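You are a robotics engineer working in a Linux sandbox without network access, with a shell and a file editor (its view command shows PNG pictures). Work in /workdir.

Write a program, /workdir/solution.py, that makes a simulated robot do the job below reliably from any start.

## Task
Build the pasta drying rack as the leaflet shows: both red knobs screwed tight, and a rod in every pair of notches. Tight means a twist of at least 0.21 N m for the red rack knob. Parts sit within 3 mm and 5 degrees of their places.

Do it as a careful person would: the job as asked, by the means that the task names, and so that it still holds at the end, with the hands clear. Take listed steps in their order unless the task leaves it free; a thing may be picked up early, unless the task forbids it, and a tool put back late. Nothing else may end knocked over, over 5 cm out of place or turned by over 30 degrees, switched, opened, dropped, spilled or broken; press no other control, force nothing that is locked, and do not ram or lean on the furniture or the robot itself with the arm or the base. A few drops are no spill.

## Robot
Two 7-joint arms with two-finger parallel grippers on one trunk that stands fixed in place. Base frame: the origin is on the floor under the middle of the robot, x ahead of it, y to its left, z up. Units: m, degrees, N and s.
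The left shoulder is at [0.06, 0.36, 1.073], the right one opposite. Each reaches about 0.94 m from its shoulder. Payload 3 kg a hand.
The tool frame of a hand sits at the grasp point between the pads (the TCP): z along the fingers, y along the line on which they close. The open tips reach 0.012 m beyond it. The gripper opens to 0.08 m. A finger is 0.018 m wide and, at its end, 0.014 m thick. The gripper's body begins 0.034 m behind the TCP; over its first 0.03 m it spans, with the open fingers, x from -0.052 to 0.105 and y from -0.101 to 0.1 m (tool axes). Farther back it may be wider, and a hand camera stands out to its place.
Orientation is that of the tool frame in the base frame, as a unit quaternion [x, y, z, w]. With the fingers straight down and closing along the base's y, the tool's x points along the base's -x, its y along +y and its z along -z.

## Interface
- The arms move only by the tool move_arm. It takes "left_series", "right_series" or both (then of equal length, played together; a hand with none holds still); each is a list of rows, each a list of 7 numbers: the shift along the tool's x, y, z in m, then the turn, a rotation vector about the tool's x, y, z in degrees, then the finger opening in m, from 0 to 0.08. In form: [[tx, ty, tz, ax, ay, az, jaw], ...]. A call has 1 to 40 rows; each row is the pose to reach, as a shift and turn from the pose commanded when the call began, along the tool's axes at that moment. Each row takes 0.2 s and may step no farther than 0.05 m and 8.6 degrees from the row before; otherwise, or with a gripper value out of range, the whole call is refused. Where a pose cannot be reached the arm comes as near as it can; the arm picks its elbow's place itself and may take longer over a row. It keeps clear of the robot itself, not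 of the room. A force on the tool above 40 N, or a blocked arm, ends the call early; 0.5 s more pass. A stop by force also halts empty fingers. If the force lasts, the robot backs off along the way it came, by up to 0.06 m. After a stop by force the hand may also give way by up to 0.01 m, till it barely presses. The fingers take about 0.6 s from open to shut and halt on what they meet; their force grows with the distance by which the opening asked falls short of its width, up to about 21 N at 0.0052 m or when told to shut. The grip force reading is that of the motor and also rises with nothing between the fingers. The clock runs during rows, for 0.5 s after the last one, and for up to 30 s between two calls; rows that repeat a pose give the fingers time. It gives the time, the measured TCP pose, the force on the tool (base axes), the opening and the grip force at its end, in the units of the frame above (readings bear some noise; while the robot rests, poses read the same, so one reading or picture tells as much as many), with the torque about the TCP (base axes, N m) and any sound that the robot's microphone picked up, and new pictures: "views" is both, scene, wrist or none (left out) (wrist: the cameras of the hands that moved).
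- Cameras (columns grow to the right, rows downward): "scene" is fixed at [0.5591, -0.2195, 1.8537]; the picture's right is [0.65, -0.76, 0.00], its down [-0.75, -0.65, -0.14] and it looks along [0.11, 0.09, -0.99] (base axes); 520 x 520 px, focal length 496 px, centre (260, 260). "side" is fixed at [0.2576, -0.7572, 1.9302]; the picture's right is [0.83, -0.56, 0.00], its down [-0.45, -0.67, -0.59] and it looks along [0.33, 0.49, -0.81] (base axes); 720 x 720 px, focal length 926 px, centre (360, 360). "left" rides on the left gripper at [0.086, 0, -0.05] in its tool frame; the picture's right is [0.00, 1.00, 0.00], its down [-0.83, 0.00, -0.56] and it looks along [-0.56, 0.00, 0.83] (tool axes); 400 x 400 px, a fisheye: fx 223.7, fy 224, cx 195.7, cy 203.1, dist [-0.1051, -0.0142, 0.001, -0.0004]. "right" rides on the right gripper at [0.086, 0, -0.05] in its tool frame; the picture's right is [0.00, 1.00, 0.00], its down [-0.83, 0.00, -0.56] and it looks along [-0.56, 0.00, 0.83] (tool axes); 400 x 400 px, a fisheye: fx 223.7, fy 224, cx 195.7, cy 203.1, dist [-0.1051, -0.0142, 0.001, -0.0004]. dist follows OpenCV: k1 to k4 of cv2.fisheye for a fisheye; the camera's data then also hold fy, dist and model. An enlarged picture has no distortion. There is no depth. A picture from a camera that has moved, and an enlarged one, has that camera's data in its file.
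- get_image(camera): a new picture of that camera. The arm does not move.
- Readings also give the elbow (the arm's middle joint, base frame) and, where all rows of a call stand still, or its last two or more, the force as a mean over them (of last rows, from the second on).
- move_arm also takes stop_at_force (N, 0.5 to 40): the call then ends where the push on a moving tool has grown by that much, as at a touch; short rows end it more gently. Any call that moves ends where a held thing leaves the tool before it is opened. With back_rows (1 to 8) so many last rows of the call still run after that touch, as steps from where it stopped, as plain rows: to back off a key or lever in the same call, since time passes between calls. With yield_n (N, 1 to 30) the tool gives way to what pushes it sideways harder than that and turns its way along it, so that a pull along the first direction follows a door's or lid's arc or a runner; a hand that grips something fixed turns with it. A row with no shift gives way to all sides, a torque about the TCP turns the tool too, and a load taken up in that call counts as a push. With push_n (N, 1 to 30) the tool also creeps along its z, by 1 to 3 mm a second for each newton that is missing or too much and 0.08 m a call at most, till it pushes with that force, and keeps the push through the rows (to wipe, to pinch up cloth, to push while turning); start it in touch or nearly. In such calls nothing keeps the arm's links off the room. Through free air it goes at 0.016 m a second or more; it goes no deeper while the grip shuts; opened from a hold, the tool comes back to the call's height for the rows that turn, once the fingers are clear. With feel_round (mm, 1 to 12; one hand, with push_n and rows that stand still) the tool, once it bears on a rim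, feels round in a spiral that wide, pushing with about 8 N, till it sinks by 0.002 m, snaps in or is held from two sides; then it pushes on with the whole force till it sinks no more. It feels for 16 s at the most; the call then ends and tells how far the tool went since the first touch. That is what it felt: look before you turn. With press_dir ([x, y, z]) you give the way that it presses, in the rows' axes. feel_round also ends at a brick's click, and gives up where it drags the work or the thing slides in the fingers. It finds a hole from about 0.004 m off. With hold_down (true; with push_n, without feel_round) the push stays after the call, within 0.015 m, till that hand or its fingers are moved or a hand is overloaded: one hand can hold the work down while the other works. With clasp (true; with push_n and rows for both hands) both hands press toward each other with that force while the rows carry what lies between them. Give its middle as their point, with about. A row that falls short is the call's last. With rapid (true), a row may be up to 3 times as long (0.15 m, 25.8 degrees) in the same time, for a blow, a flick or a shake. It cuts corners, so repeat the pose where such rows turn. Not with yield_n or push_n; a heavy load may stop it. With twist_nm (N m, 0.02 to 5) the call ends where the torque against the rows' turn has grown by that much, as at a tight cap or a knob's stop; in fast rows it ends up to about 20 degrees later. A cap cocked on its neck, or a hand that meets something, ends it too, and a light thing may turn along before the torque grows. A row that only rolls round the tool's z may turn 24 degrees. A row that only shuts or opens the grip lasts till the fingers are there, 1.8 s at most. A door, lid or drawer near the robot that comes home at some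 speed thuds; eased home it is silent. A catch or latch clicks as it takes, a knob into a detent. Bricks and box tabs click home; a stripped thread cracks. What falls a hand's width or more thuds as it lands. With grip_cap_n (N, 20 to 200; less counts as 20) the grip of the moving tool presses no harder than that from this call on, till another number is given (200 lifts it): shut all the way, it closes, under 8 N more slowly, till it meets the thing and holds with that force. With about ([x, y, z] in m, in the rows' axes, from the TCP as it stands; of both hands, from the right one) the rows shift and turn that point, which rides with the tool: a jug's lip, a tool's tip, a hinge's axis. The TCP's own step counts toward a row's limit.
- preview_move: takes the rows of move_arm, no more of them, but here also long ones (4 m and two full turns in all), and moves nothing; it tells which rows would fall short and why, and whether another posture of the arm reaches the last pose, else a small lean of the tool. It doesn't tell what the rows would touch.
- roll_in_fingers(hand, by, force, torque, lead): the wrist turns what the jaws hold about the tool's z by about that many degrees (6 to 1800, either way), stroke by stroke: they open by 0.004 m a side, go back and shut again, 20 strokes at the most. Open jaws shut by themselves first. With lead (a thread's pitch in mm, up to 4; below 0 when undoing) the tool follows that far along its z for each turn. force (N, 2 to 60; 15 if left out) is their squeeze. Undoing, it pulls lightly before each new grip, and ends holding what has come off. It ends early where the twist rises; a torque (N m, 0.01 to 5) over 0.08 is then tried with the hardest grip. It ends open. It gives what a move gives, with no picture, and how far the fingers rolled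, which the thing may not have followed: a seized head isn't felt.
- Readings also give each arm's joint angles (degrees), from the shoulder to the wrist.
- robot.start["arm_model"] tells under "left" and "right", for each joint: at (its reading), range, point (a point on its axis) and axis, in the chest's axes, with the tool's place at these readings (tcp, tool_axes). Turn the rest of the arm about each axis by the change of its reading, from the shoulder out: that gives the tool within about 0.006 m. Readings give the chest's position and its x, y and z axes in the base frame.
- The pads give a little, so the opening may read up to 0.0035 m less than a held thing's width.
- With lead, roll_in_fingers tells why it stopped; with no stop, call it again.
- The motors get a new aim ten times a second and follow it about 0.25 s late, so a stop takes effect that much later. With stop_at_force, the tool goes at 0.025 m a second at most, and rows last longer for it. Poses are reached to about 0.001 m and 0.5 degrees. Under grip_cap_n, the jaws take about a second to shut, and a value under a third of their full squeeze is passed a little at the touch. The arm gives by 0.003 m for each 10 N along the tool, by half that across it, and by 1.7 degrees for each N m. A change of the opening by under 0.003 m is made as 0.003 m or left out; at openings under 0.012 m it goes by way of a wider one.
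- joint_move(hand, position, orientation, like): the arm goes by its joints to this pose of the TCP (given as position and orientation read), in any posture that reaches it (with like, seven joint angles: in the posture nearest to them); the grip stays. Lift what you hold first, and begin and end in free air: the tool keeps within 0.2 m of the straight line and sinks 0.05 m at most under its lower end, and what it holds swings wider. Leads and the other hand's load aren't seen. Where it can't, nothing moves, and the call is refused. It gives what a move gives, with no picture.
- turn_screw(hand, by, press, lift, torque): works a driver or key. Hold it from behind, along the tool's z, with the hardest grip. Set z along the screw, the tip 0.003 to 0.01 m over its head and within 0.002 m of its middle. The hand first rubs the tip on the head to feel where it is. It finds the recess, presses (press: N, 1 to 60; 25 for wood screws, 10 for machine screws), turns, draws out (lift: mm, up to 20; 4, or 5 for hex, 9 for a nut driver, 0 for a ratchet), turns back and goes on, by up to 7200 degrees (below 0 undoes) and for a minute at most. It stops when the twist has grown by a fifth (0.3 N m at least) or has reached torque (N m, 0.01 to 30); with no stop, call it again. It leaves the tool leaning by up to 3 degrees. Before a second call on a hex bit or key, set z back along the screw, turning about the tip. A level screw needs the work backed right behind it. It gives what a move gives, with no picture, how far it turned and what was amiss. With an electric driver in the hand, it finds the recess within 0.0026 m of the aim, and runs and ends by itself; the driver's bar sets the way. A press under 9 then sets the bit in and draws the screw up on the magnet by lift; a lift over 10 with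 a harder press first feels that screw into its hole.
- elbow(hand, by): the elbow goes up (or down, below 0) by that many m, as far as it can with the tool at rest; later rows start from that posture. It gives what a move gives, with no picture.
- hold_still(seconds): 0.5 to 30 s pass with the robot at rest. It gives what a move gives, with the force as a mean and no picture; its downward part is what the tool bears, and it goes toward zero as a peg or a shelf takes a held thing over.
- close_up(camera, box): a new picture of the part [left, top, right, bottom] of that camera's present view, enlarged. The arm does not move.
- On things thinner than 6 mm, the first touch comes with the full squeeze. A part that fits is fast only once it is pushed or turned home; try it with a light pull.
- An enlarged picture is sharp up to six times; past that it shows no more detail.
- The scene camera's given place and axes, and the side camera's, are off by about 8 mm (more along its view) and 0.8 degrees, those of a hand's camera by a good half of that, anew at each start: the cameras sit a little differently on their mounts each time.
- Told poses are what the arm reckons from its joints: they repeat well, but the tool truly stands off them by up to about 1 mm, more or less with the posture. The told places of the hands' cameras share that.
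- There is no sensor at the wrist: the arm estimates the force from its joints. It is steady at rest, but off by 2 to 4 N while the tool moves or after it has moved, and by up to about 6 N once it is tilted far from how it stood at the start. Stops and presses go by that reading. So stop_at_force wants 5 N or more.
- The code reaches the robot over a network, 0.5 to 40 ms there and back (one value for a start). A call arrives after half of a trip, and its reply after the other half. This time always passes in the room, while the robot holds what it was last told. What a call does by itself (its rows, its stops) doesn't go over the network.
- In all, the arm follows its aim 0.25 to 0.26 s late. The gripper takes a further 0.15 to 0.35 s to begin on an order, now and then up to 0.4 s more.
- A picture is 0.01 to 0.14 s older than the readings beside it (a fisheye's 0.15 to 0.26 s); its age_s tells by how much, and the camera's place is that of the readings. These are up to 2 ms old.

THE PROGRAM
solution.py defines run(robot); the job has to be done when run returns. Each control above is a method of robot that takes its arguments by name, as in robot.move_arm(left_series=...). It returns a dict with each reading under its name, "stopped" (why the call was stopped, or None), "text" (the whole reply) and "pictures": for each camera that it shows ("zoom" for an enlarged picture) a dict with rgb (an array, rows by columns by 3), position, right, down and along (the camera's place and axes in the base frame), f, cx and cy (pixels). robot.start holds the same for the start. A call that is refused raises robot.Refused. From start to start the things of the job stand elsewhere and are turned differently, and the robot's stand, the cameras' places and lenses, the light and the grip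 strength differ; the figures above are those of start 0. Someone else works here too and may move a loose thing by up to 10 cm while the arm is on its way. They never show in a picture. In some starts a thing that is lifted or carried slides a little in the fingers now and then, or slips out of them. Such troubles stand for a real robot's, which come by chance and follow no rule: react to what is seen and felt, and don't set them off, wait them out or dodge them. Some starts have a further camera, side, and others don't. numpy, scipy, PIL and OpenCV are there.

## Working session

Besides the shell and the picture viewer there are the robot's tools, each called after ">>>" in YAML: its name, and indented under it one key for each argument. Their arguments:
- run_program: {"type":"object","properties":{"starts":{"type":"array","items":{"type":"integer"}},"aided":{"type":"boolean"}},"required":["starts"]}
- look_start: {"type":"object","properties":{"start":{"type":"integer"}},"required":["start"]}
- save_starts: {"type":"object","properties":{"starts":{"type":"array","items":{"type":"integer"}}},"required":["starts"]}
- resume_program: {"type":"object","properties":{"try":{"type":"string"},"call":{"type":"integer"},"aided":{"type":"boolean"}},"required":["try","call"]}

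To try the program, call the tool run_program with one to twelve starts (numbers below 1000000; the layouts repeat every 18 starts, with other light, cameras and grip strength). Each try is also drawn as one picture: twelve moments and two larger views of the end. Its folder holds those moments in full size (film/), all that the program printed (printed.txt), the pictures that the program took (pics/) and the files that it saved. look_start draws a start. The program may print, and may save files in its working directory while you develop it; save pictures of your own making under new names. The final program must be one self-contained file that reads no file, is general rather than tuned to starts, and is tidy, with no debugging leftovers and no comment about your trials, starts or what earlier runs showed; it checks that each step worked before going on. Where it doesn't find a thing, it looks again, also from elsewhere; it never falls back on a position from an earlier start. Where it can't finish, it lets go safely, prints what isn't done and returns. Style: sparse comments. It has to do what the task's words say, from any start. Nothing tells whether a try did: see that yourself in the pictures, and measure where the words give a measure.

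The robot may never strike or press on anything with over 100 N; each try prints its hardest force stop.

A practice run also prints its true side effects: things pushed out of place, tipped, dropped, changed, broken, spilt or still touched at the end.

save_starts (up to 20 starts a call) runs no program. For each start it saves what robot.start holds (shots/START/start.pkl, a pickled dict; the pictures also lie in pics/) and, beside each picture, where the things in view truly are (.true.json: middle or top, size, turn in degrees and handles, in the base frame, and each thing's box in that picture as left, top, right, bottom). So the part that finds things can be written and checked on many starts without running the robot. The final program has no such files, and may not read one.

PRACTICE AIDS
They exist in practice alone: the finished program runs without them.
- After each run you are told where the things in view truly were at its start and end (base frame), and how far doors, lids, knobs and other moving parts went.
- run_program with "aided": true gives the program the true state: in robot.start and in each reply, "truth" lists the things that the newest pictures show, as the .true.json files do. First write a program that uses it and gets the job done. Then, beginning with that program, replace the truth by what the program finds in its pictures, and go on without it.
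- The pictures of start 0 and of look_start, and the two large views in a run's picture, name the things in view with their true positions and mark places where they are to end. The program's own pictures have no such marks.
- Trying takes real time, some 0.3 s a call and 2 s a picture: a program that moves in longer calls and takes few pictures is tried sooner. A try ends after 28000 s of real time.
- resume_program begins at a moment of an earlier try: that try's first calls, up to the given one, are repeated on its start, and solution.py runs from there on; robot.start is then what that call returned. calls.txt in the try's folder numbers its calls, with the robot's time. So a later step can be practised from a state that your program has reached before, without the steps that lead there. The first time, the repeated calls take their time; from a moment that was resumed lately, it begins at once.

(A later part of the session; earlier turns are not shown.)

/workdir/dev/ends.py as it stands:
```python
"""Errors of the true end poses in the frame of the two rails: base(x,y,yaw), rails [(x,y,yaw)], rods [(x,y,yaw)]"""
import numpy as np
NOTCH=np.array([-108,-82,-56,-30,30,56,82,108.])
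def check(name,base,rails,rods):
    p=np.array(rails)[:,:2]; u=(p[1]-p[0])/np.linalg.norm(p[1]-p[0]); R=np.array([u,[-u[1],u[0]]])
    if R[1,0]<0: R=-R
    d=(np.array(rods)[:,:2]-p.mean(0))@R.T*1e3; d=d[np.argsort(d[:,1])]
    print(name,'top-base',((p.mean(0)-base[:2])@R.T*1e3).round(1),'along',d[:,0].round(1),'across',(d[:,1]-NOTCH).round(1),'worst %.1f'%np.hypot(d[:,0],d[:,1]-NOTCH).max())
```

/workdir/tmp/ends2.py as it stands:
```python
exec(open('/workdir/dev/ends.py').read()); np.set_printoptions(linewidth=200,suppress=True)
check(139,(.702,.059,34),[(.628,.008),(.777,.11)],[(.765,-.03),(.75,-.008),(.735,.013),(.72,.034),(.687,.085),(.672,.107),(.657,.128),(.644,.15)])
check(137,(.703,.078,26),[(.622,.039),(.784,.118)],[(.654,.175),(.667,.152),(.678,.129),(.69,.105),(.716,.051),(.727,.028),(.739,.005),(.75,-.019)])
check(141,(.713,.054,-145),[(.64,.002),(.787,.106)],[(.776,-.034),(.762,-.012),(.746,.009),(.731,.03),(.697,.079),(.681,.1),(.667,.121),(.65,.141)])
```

View /workdir/tmp/end136.png

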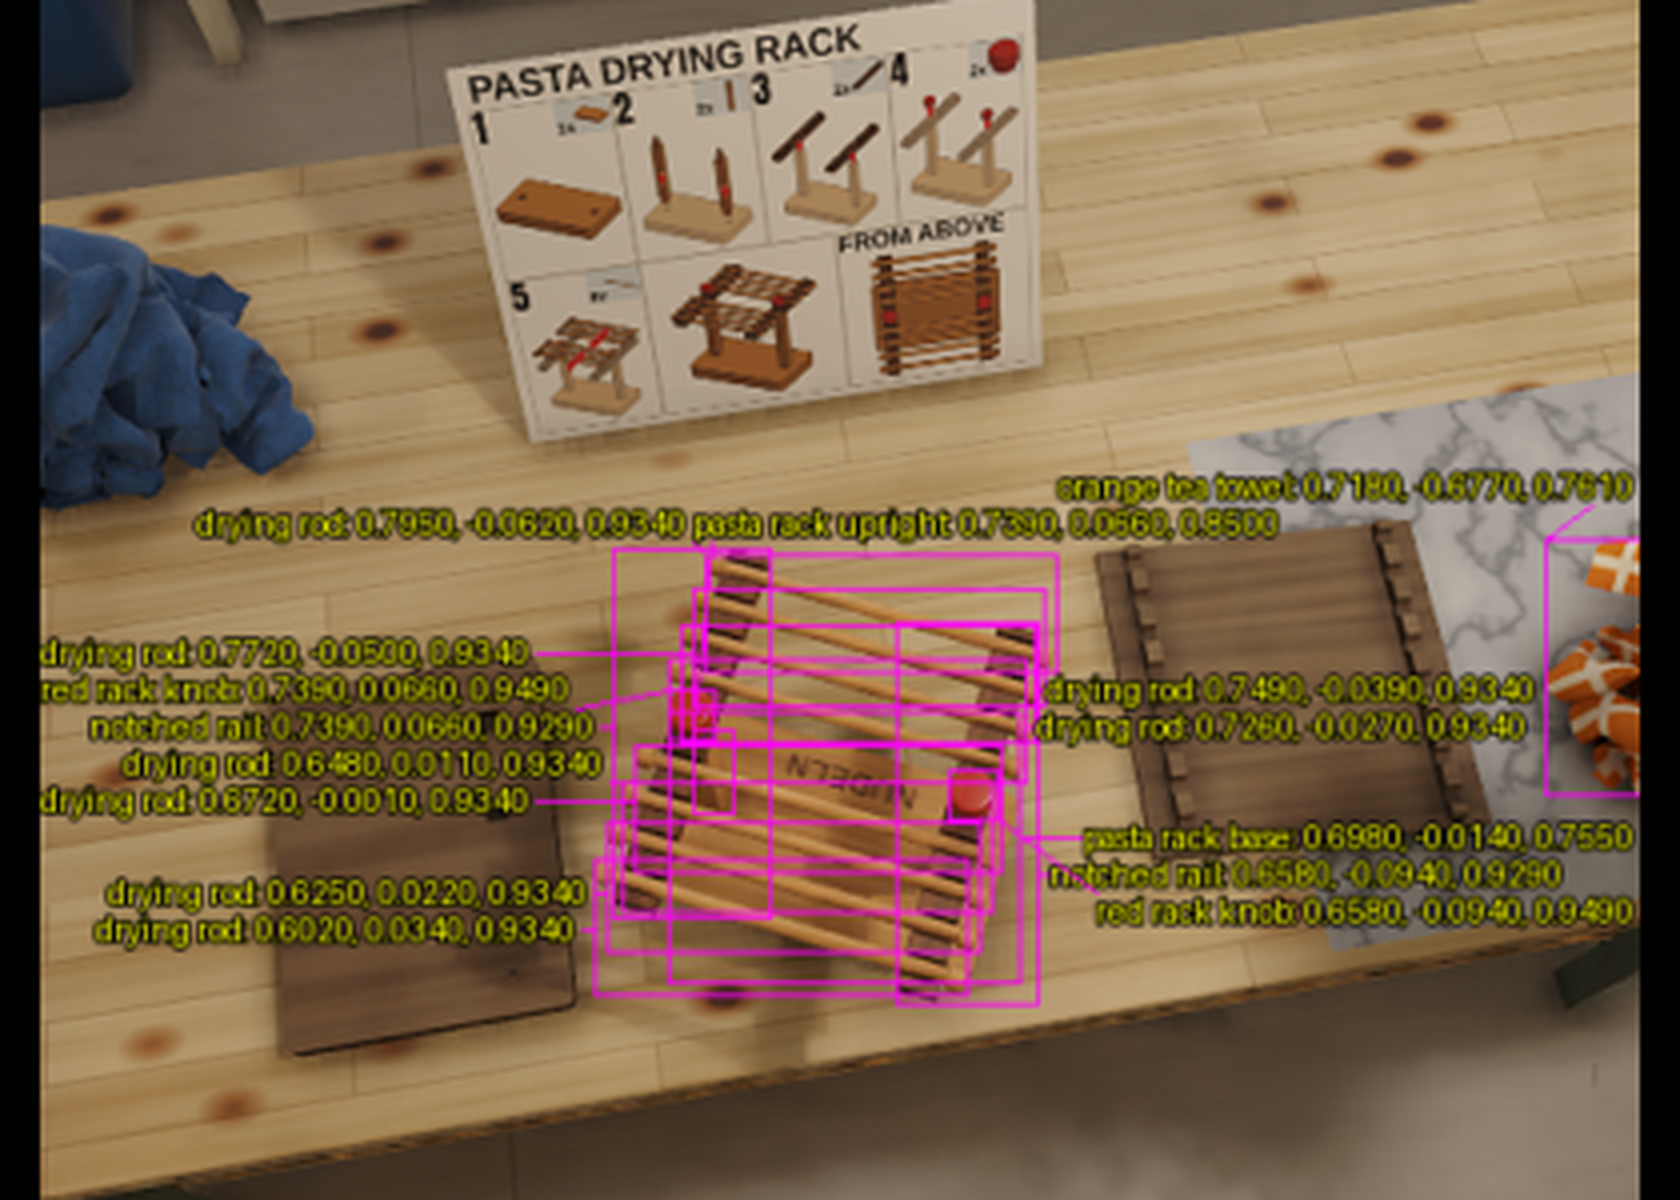

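View /workdir/tmp/end138.png

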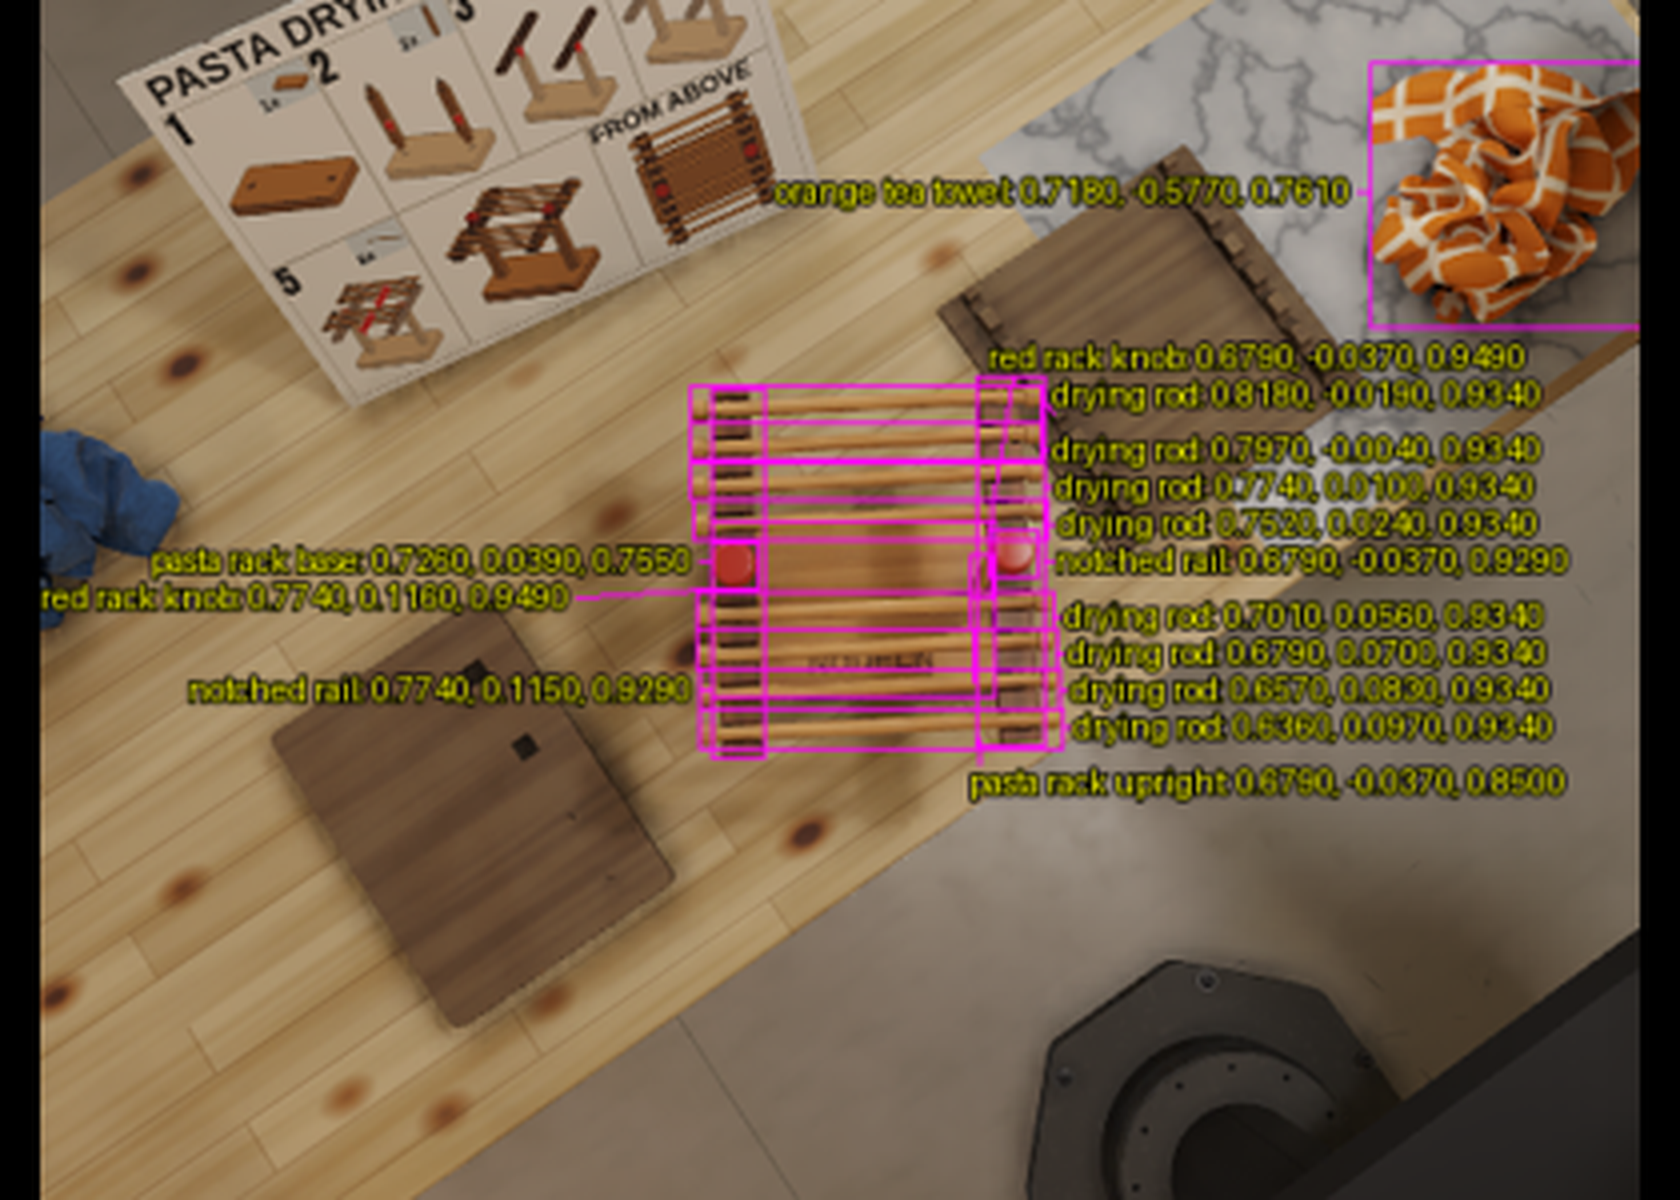

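View /workdir/tmp/end140.png

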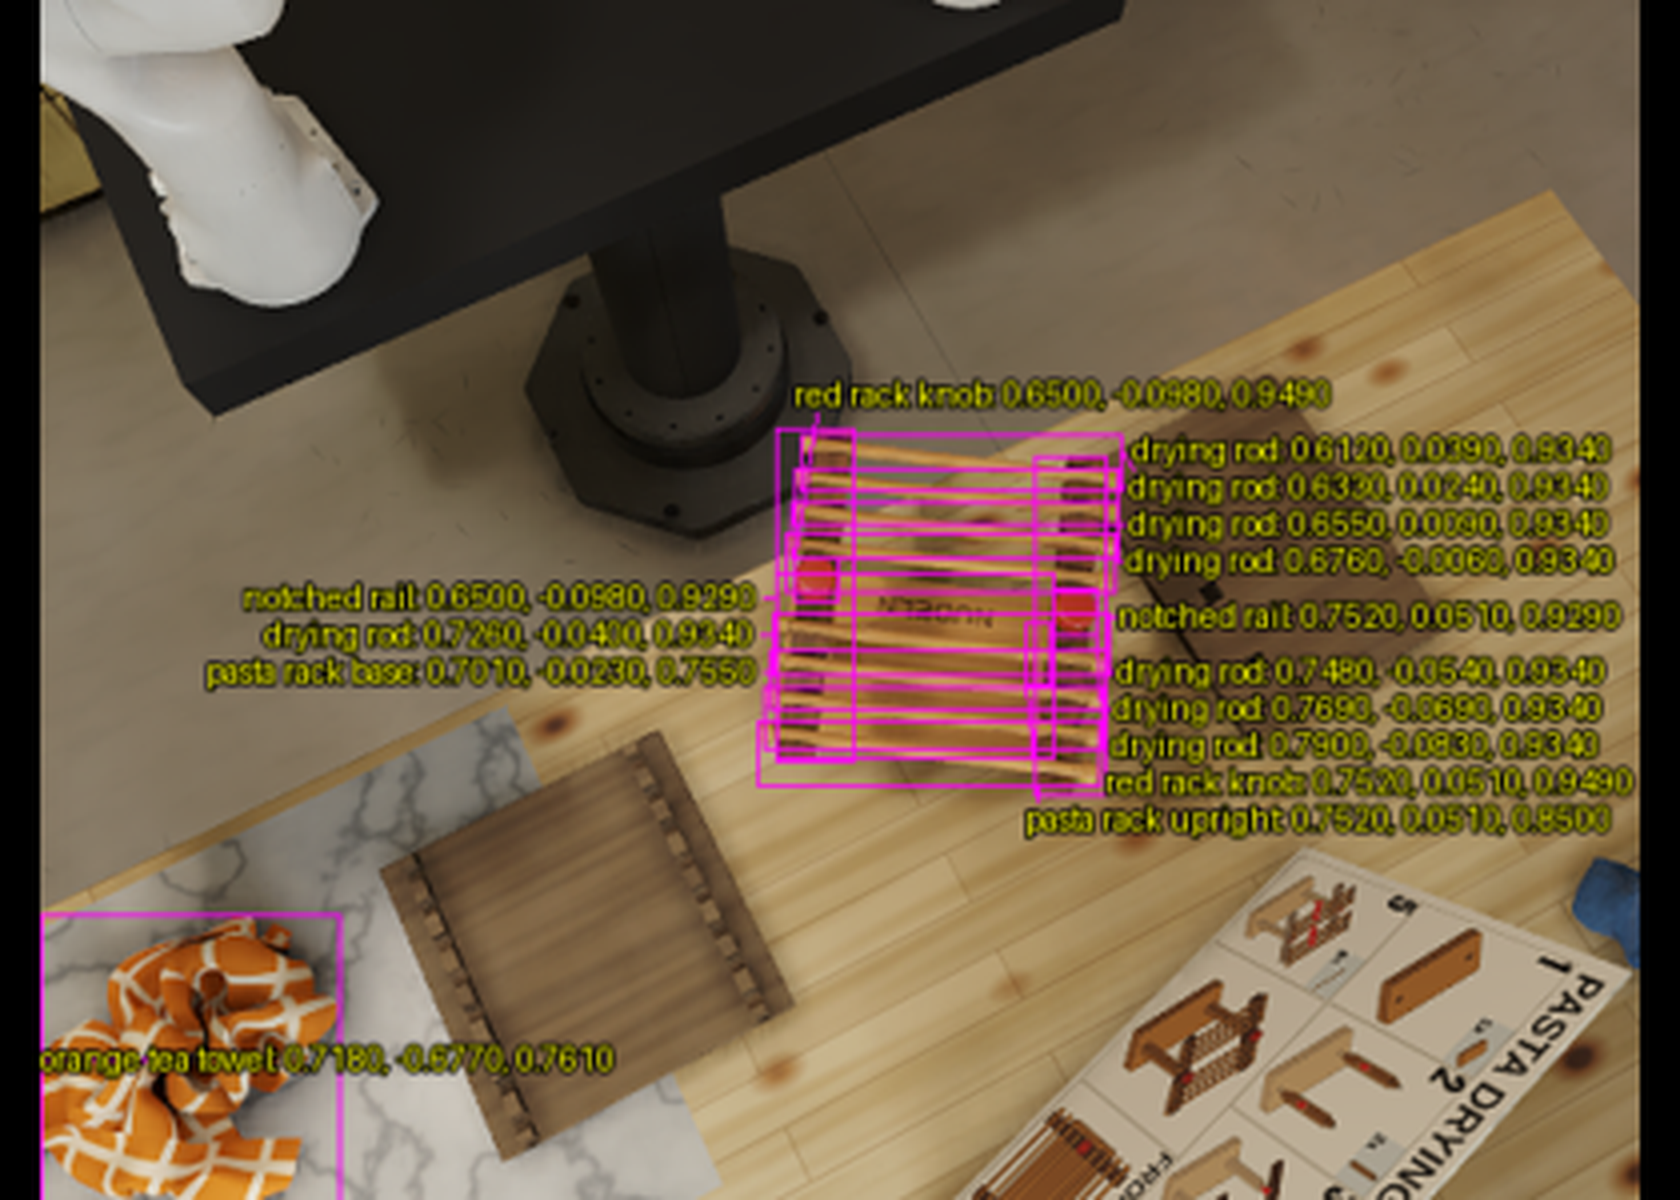

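View /workdir/tmp/end142.png

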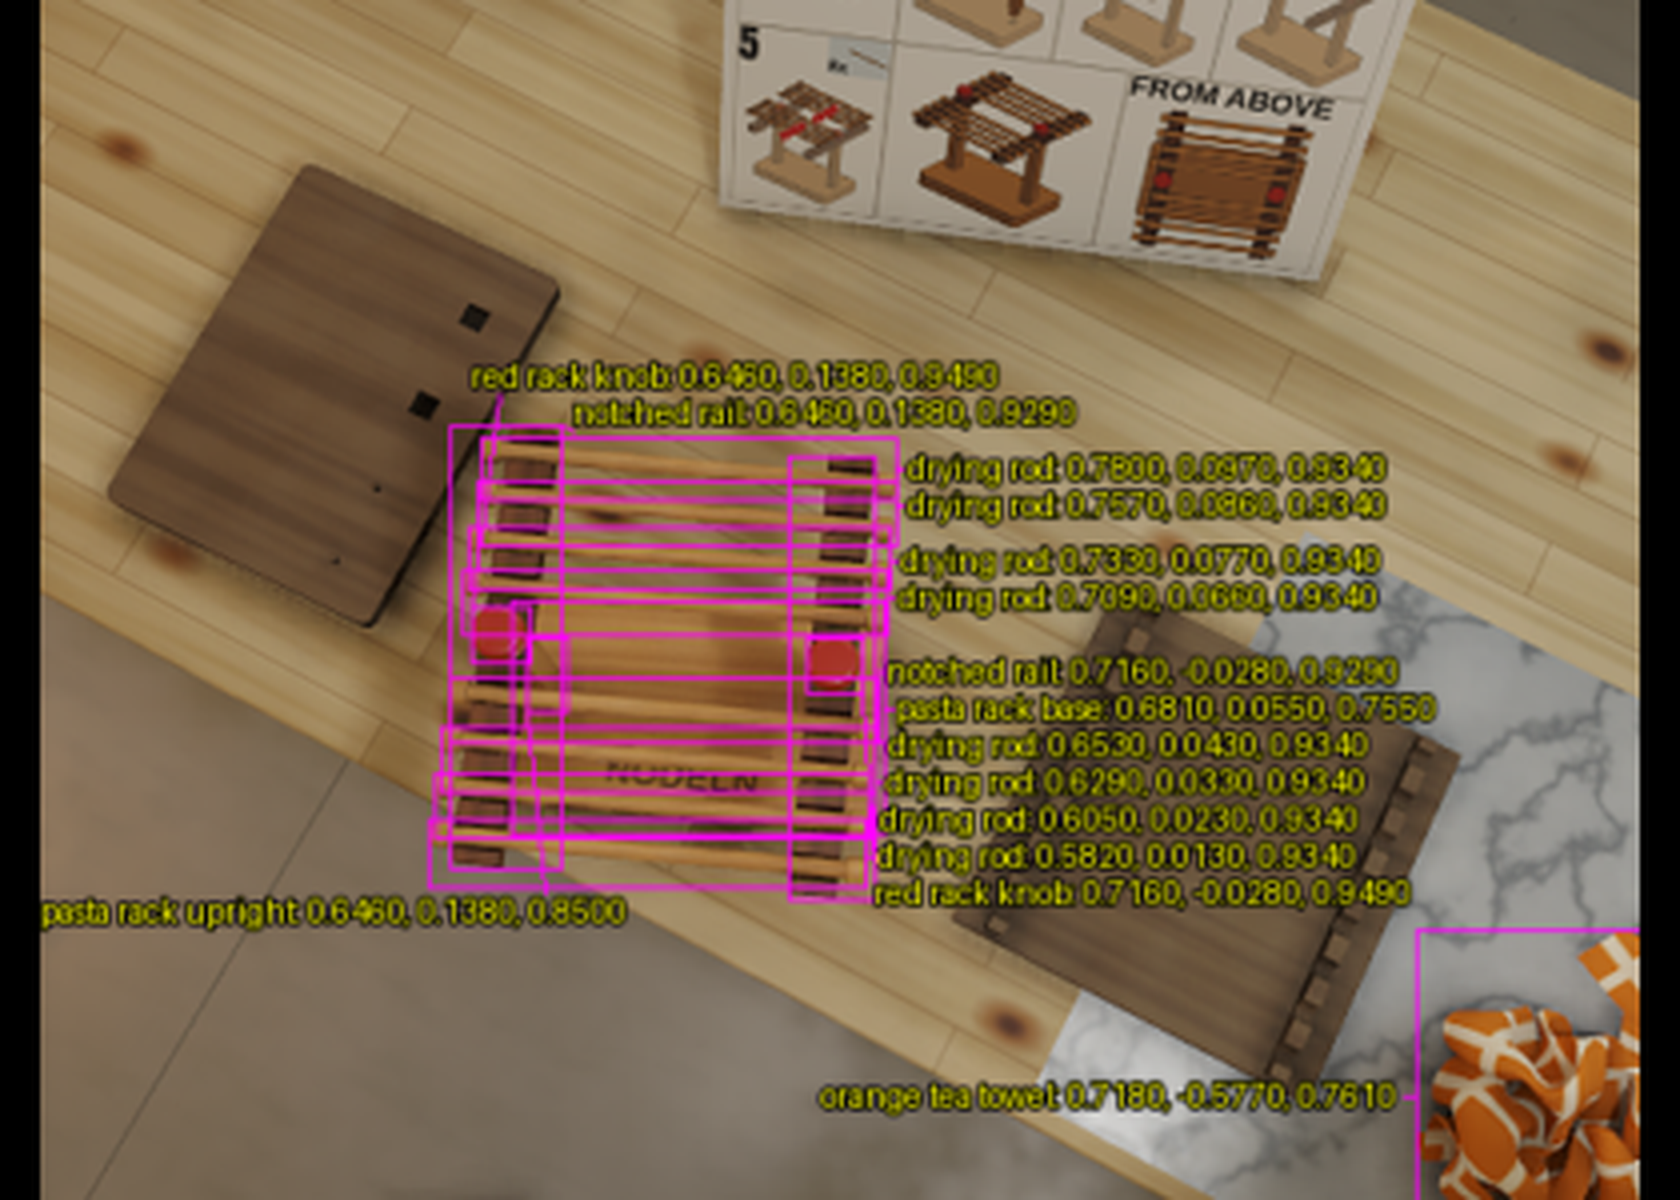

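View /workdir/tmp/end143.png

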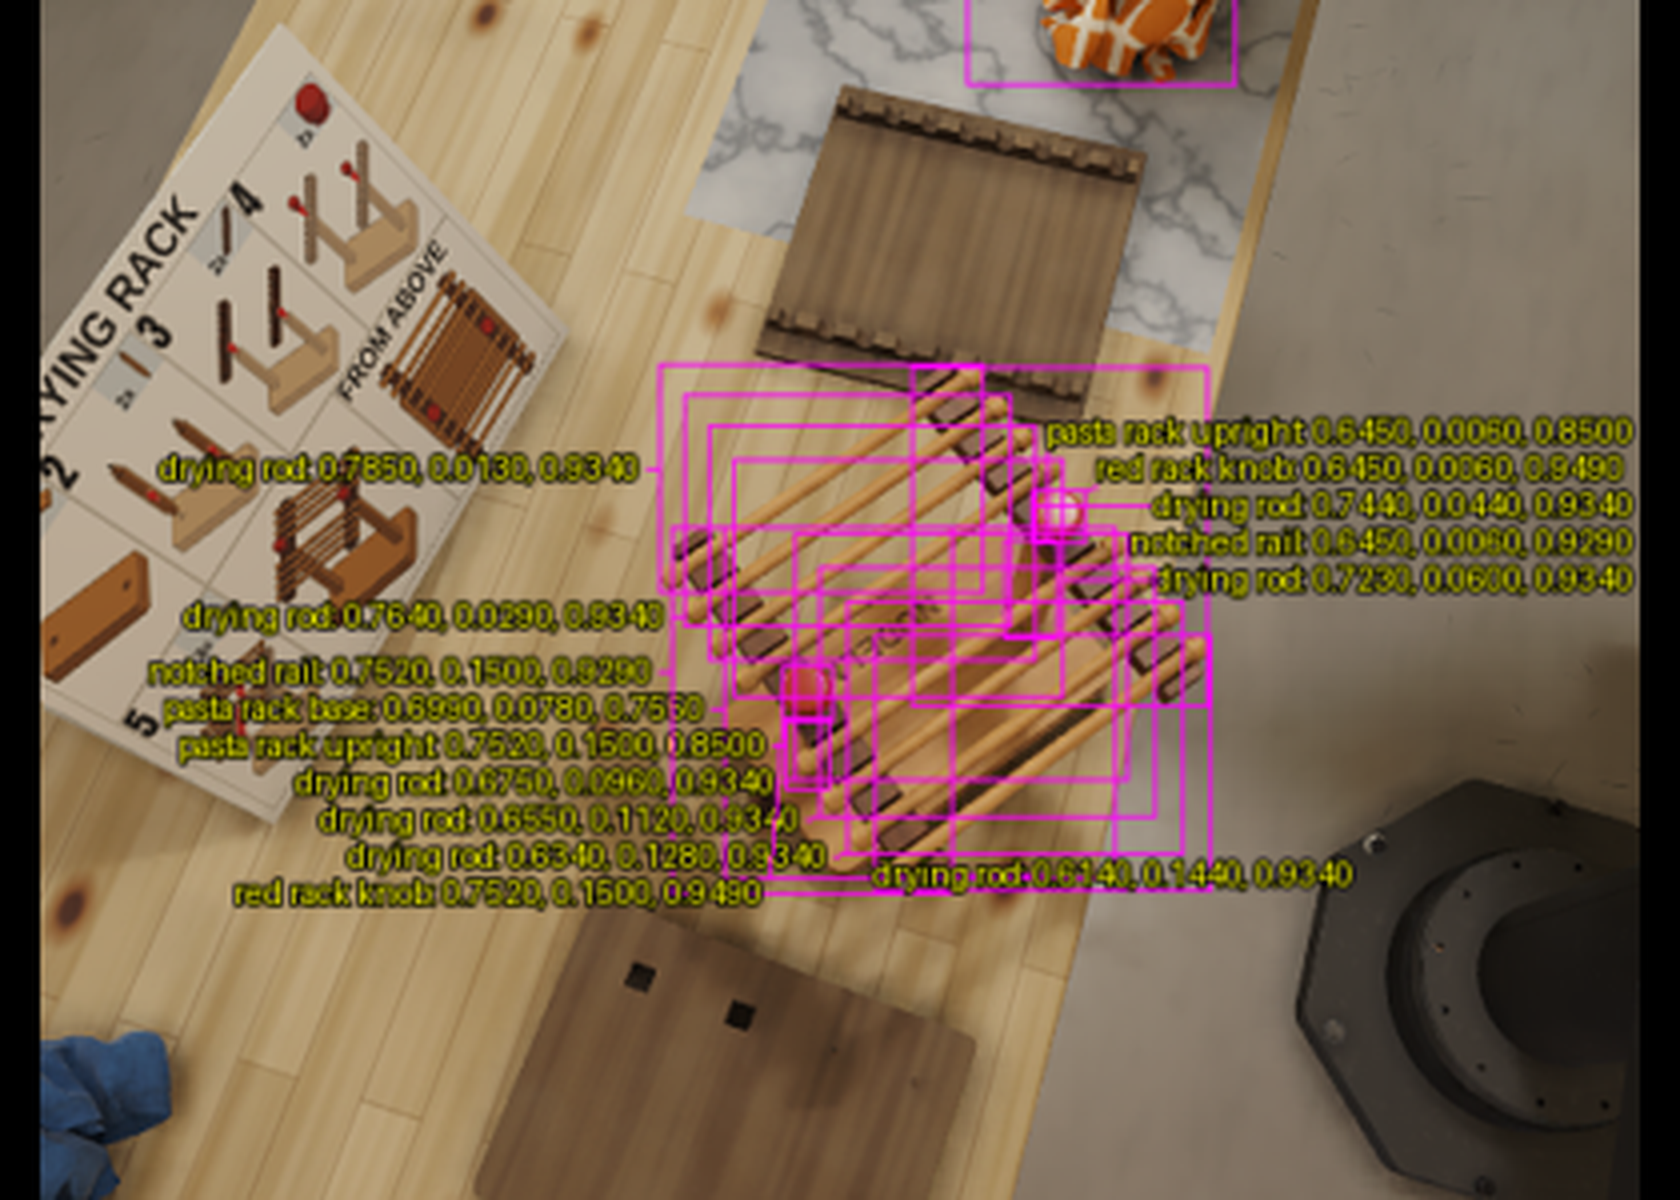

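View /workdir/tmp/end144.png

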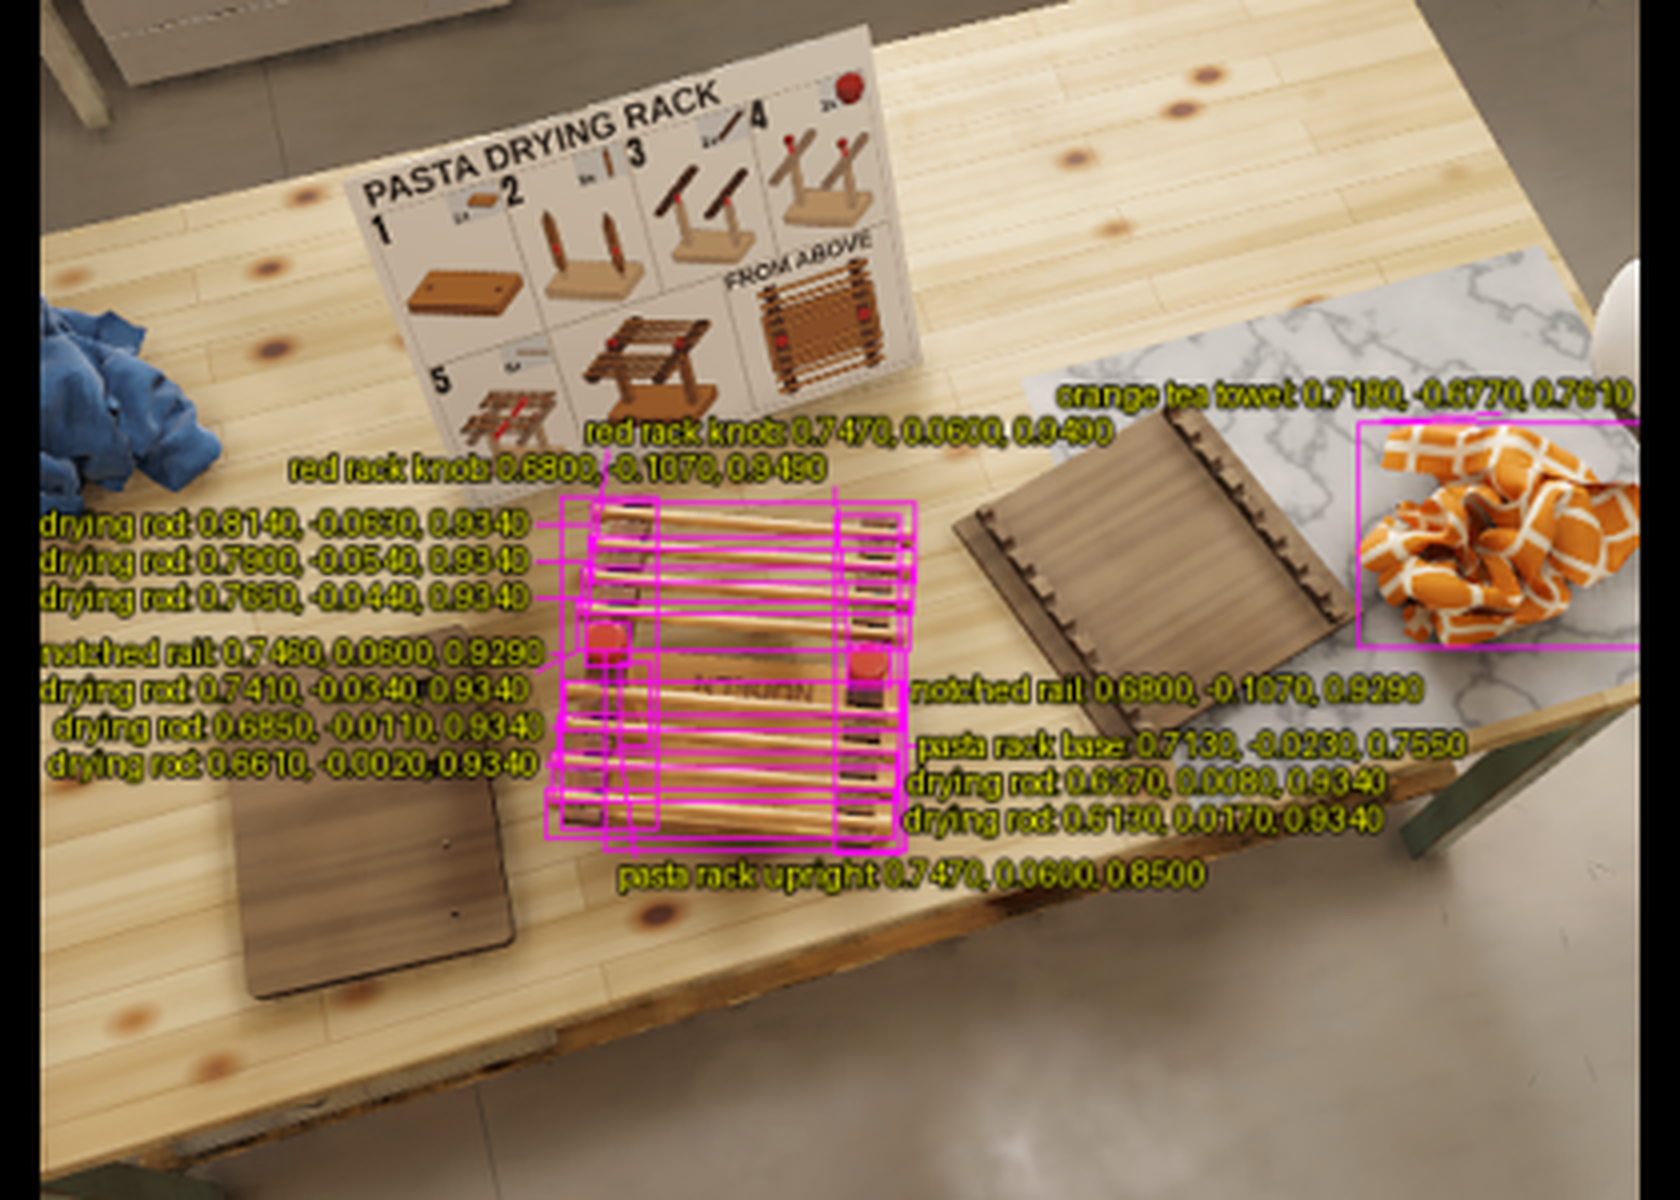

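View /workdir/tmp/end145.png

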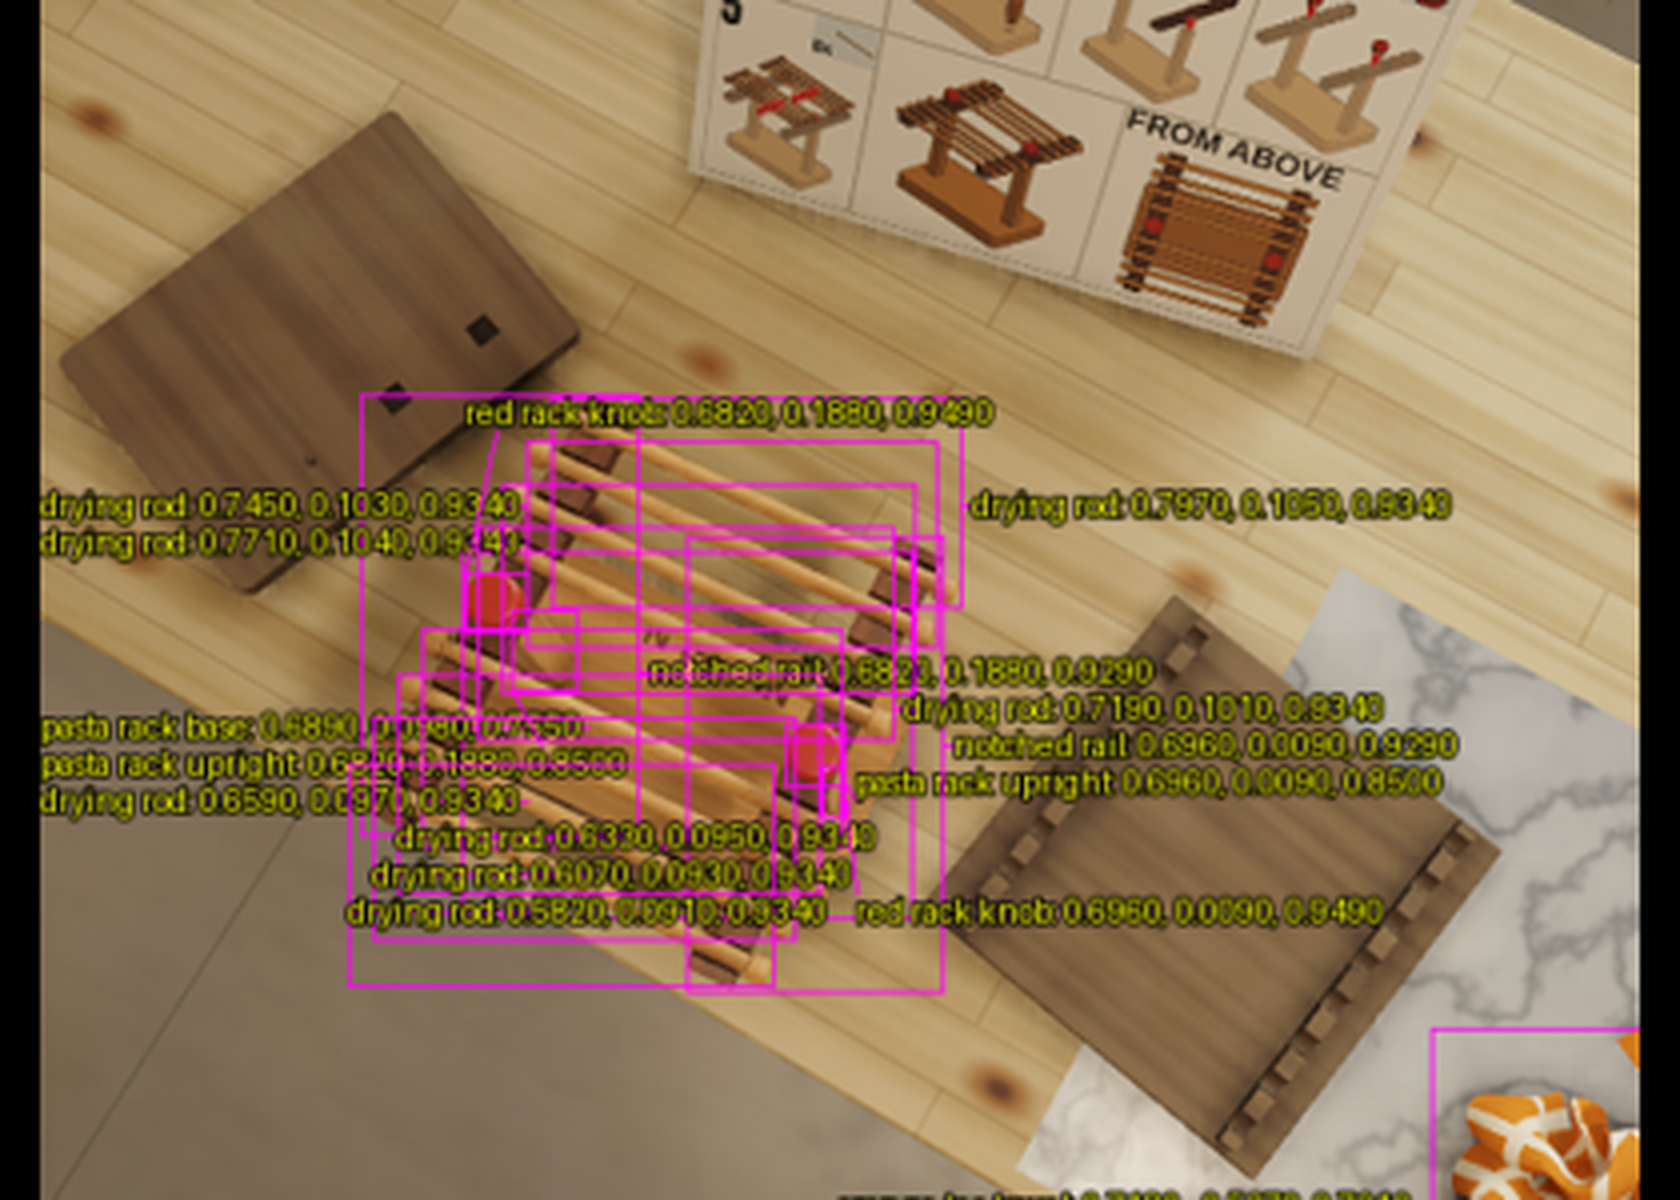

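```bash
cd /workdir && cat >> tmp/ends2.py <<'E'
check(136,(.698,-.014,0),[(.739,.066),(.658,-.094)],[(.795,-.062),(.772,-.05),(.749,-.039),(.726,-.027),(.672,-.001),(.648,.011),(.625,.022),(.602,.034)])
check(138,(.726,.039,0),[(.774,.115),(.679,-.037)],[(.818,-.019),(.797,-.004),(.774,.01),(.752,.024),(.701,.056),(.679,.07),(.657,.083),(.636,.097)])
check(140,(.701,-.023,0),[(.65,-.098),(.752,.051)],[(.612,.039),(.633,.024),(.655,.009),(.676,-.006),(.726,-.04),(.748,-.054),(.769,-.069),(.79,-.083)])
check(142,(.681,.055,0),[(.646,.138),(.716,-.028)],[(.78,.097),(.757,.086),(.733,.077),(.709,.066),(.653,.043),(.629,.033),(.605,.023),(.582,.013)])
check(143,(.699,.078,0),[(.645,.006),(.752,.15)],[(.785,.013),(.764,.029),(.744,.044),(.723,.06),(.675,.096),(.655,.112),(.634,.128),(.614,.144)])
check(144,(.713,-.023,0),[(.746,.06),(.68,-.107)],[(.814,-.063),(.79,-.054),(.765,-.044),(.741,-.034),(.685,-.011),(.661,-.002),(.637,.008),(.613,.017)])
check(145,(.689,.098,0),[(.682,.188),(.696,.009)],[(.797,.105),(.771,.104),(.745,.103),(.719,.101),(.659,.097),(.633,.095),(.607,.093),(.582,.091)])
E
python3 tmp/ends2.py
```

```text
139 top-base [-0.4  0.3] along [-3.1 -1.4 -1.9 -1.9 -0.3 -0.8 -1.3 -1.3] across [-0.1 -0.6 -0.8 -0.2  0.5  0.3  0.1  0.7] worst 3.1
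137 top-base [-0.2 -0.4] along [ 1.7  0.1  0.3  0.1  0.4  0.6 -0.1  0.5] across [-0.2  0.2 -0.3  0.5  0.4 -0.1 -0.2  0.2] worst 1.8
141 top-base [-0.4  0.3] along [ 1.6 -0.7 -0.  -1.  -0.4 -0.5 -1.5 -0.2] across [ 0.3  0.4 -0.3  0.1 -0.3 -0.5 -0.1 -0.1] worst 1.6
136 top-base [-0.2  0.4] along [ 0.8  1.1  0.5  0.4 -0.8 -0.5 -1.1 -0.8] across [ 0.2  0.2 -0.3  0.5  0.4  0.3 -0.2 -0.2] worst 1.1
138 top-base [-0.3  0.4] along [-1.2 -0.5 -1.1 -0.9 -0.8 -0.6 -0.9  0.7] across [ 0.5 -0.3 -0.7 -0.6 -0.4 -0.4  0.6  0.3] worst 1.3
140 top-base [0.4 0.3] along [-1.3 -0.8 -0.8 -0.3 -0.5 -1.4 -0.9 -1.2] across [-0.7 -0.9 -0.3 -0.5 -0.1  0.  -0.2 -0.9] worst 1.5
142 top-base [-0.  0.] along [ 0.2 -0.   0.1  0.2  0.7 -0.1  1.  -0.2] across [ 0.5 -0.5 -0.5 -0.5  0.1  0.5  0.1 -0.5] worst 1.0
143 top-base [ 0.3 -0.4] along [-2.6 -1.7 -1.3 -0.4 -0.2  0.2  0.3  0.6] across [ 0.8  0.4  0.8  0.4  0.4  0.8 -0.2  0.2] worst 2.7
144 top-base [0.5 0.2] along [-0.9 -1.4 -0.9 -1.3 -0.5 -0.   0.1 -0.4] across [ 0.1 -0.3 -0.3 -0.6 -0.1 -0.1  0.8  0.4] worst 1.5
145 top-base [-0.5  0. ] along [-0.9 -0.9 -0.9 -0.8 -0.2 -0.1  0.9  1.9] across [ 0.7 -0.2 -0.1 -0.   0.1  0.2  0.2  0.2] worst 1.9
```

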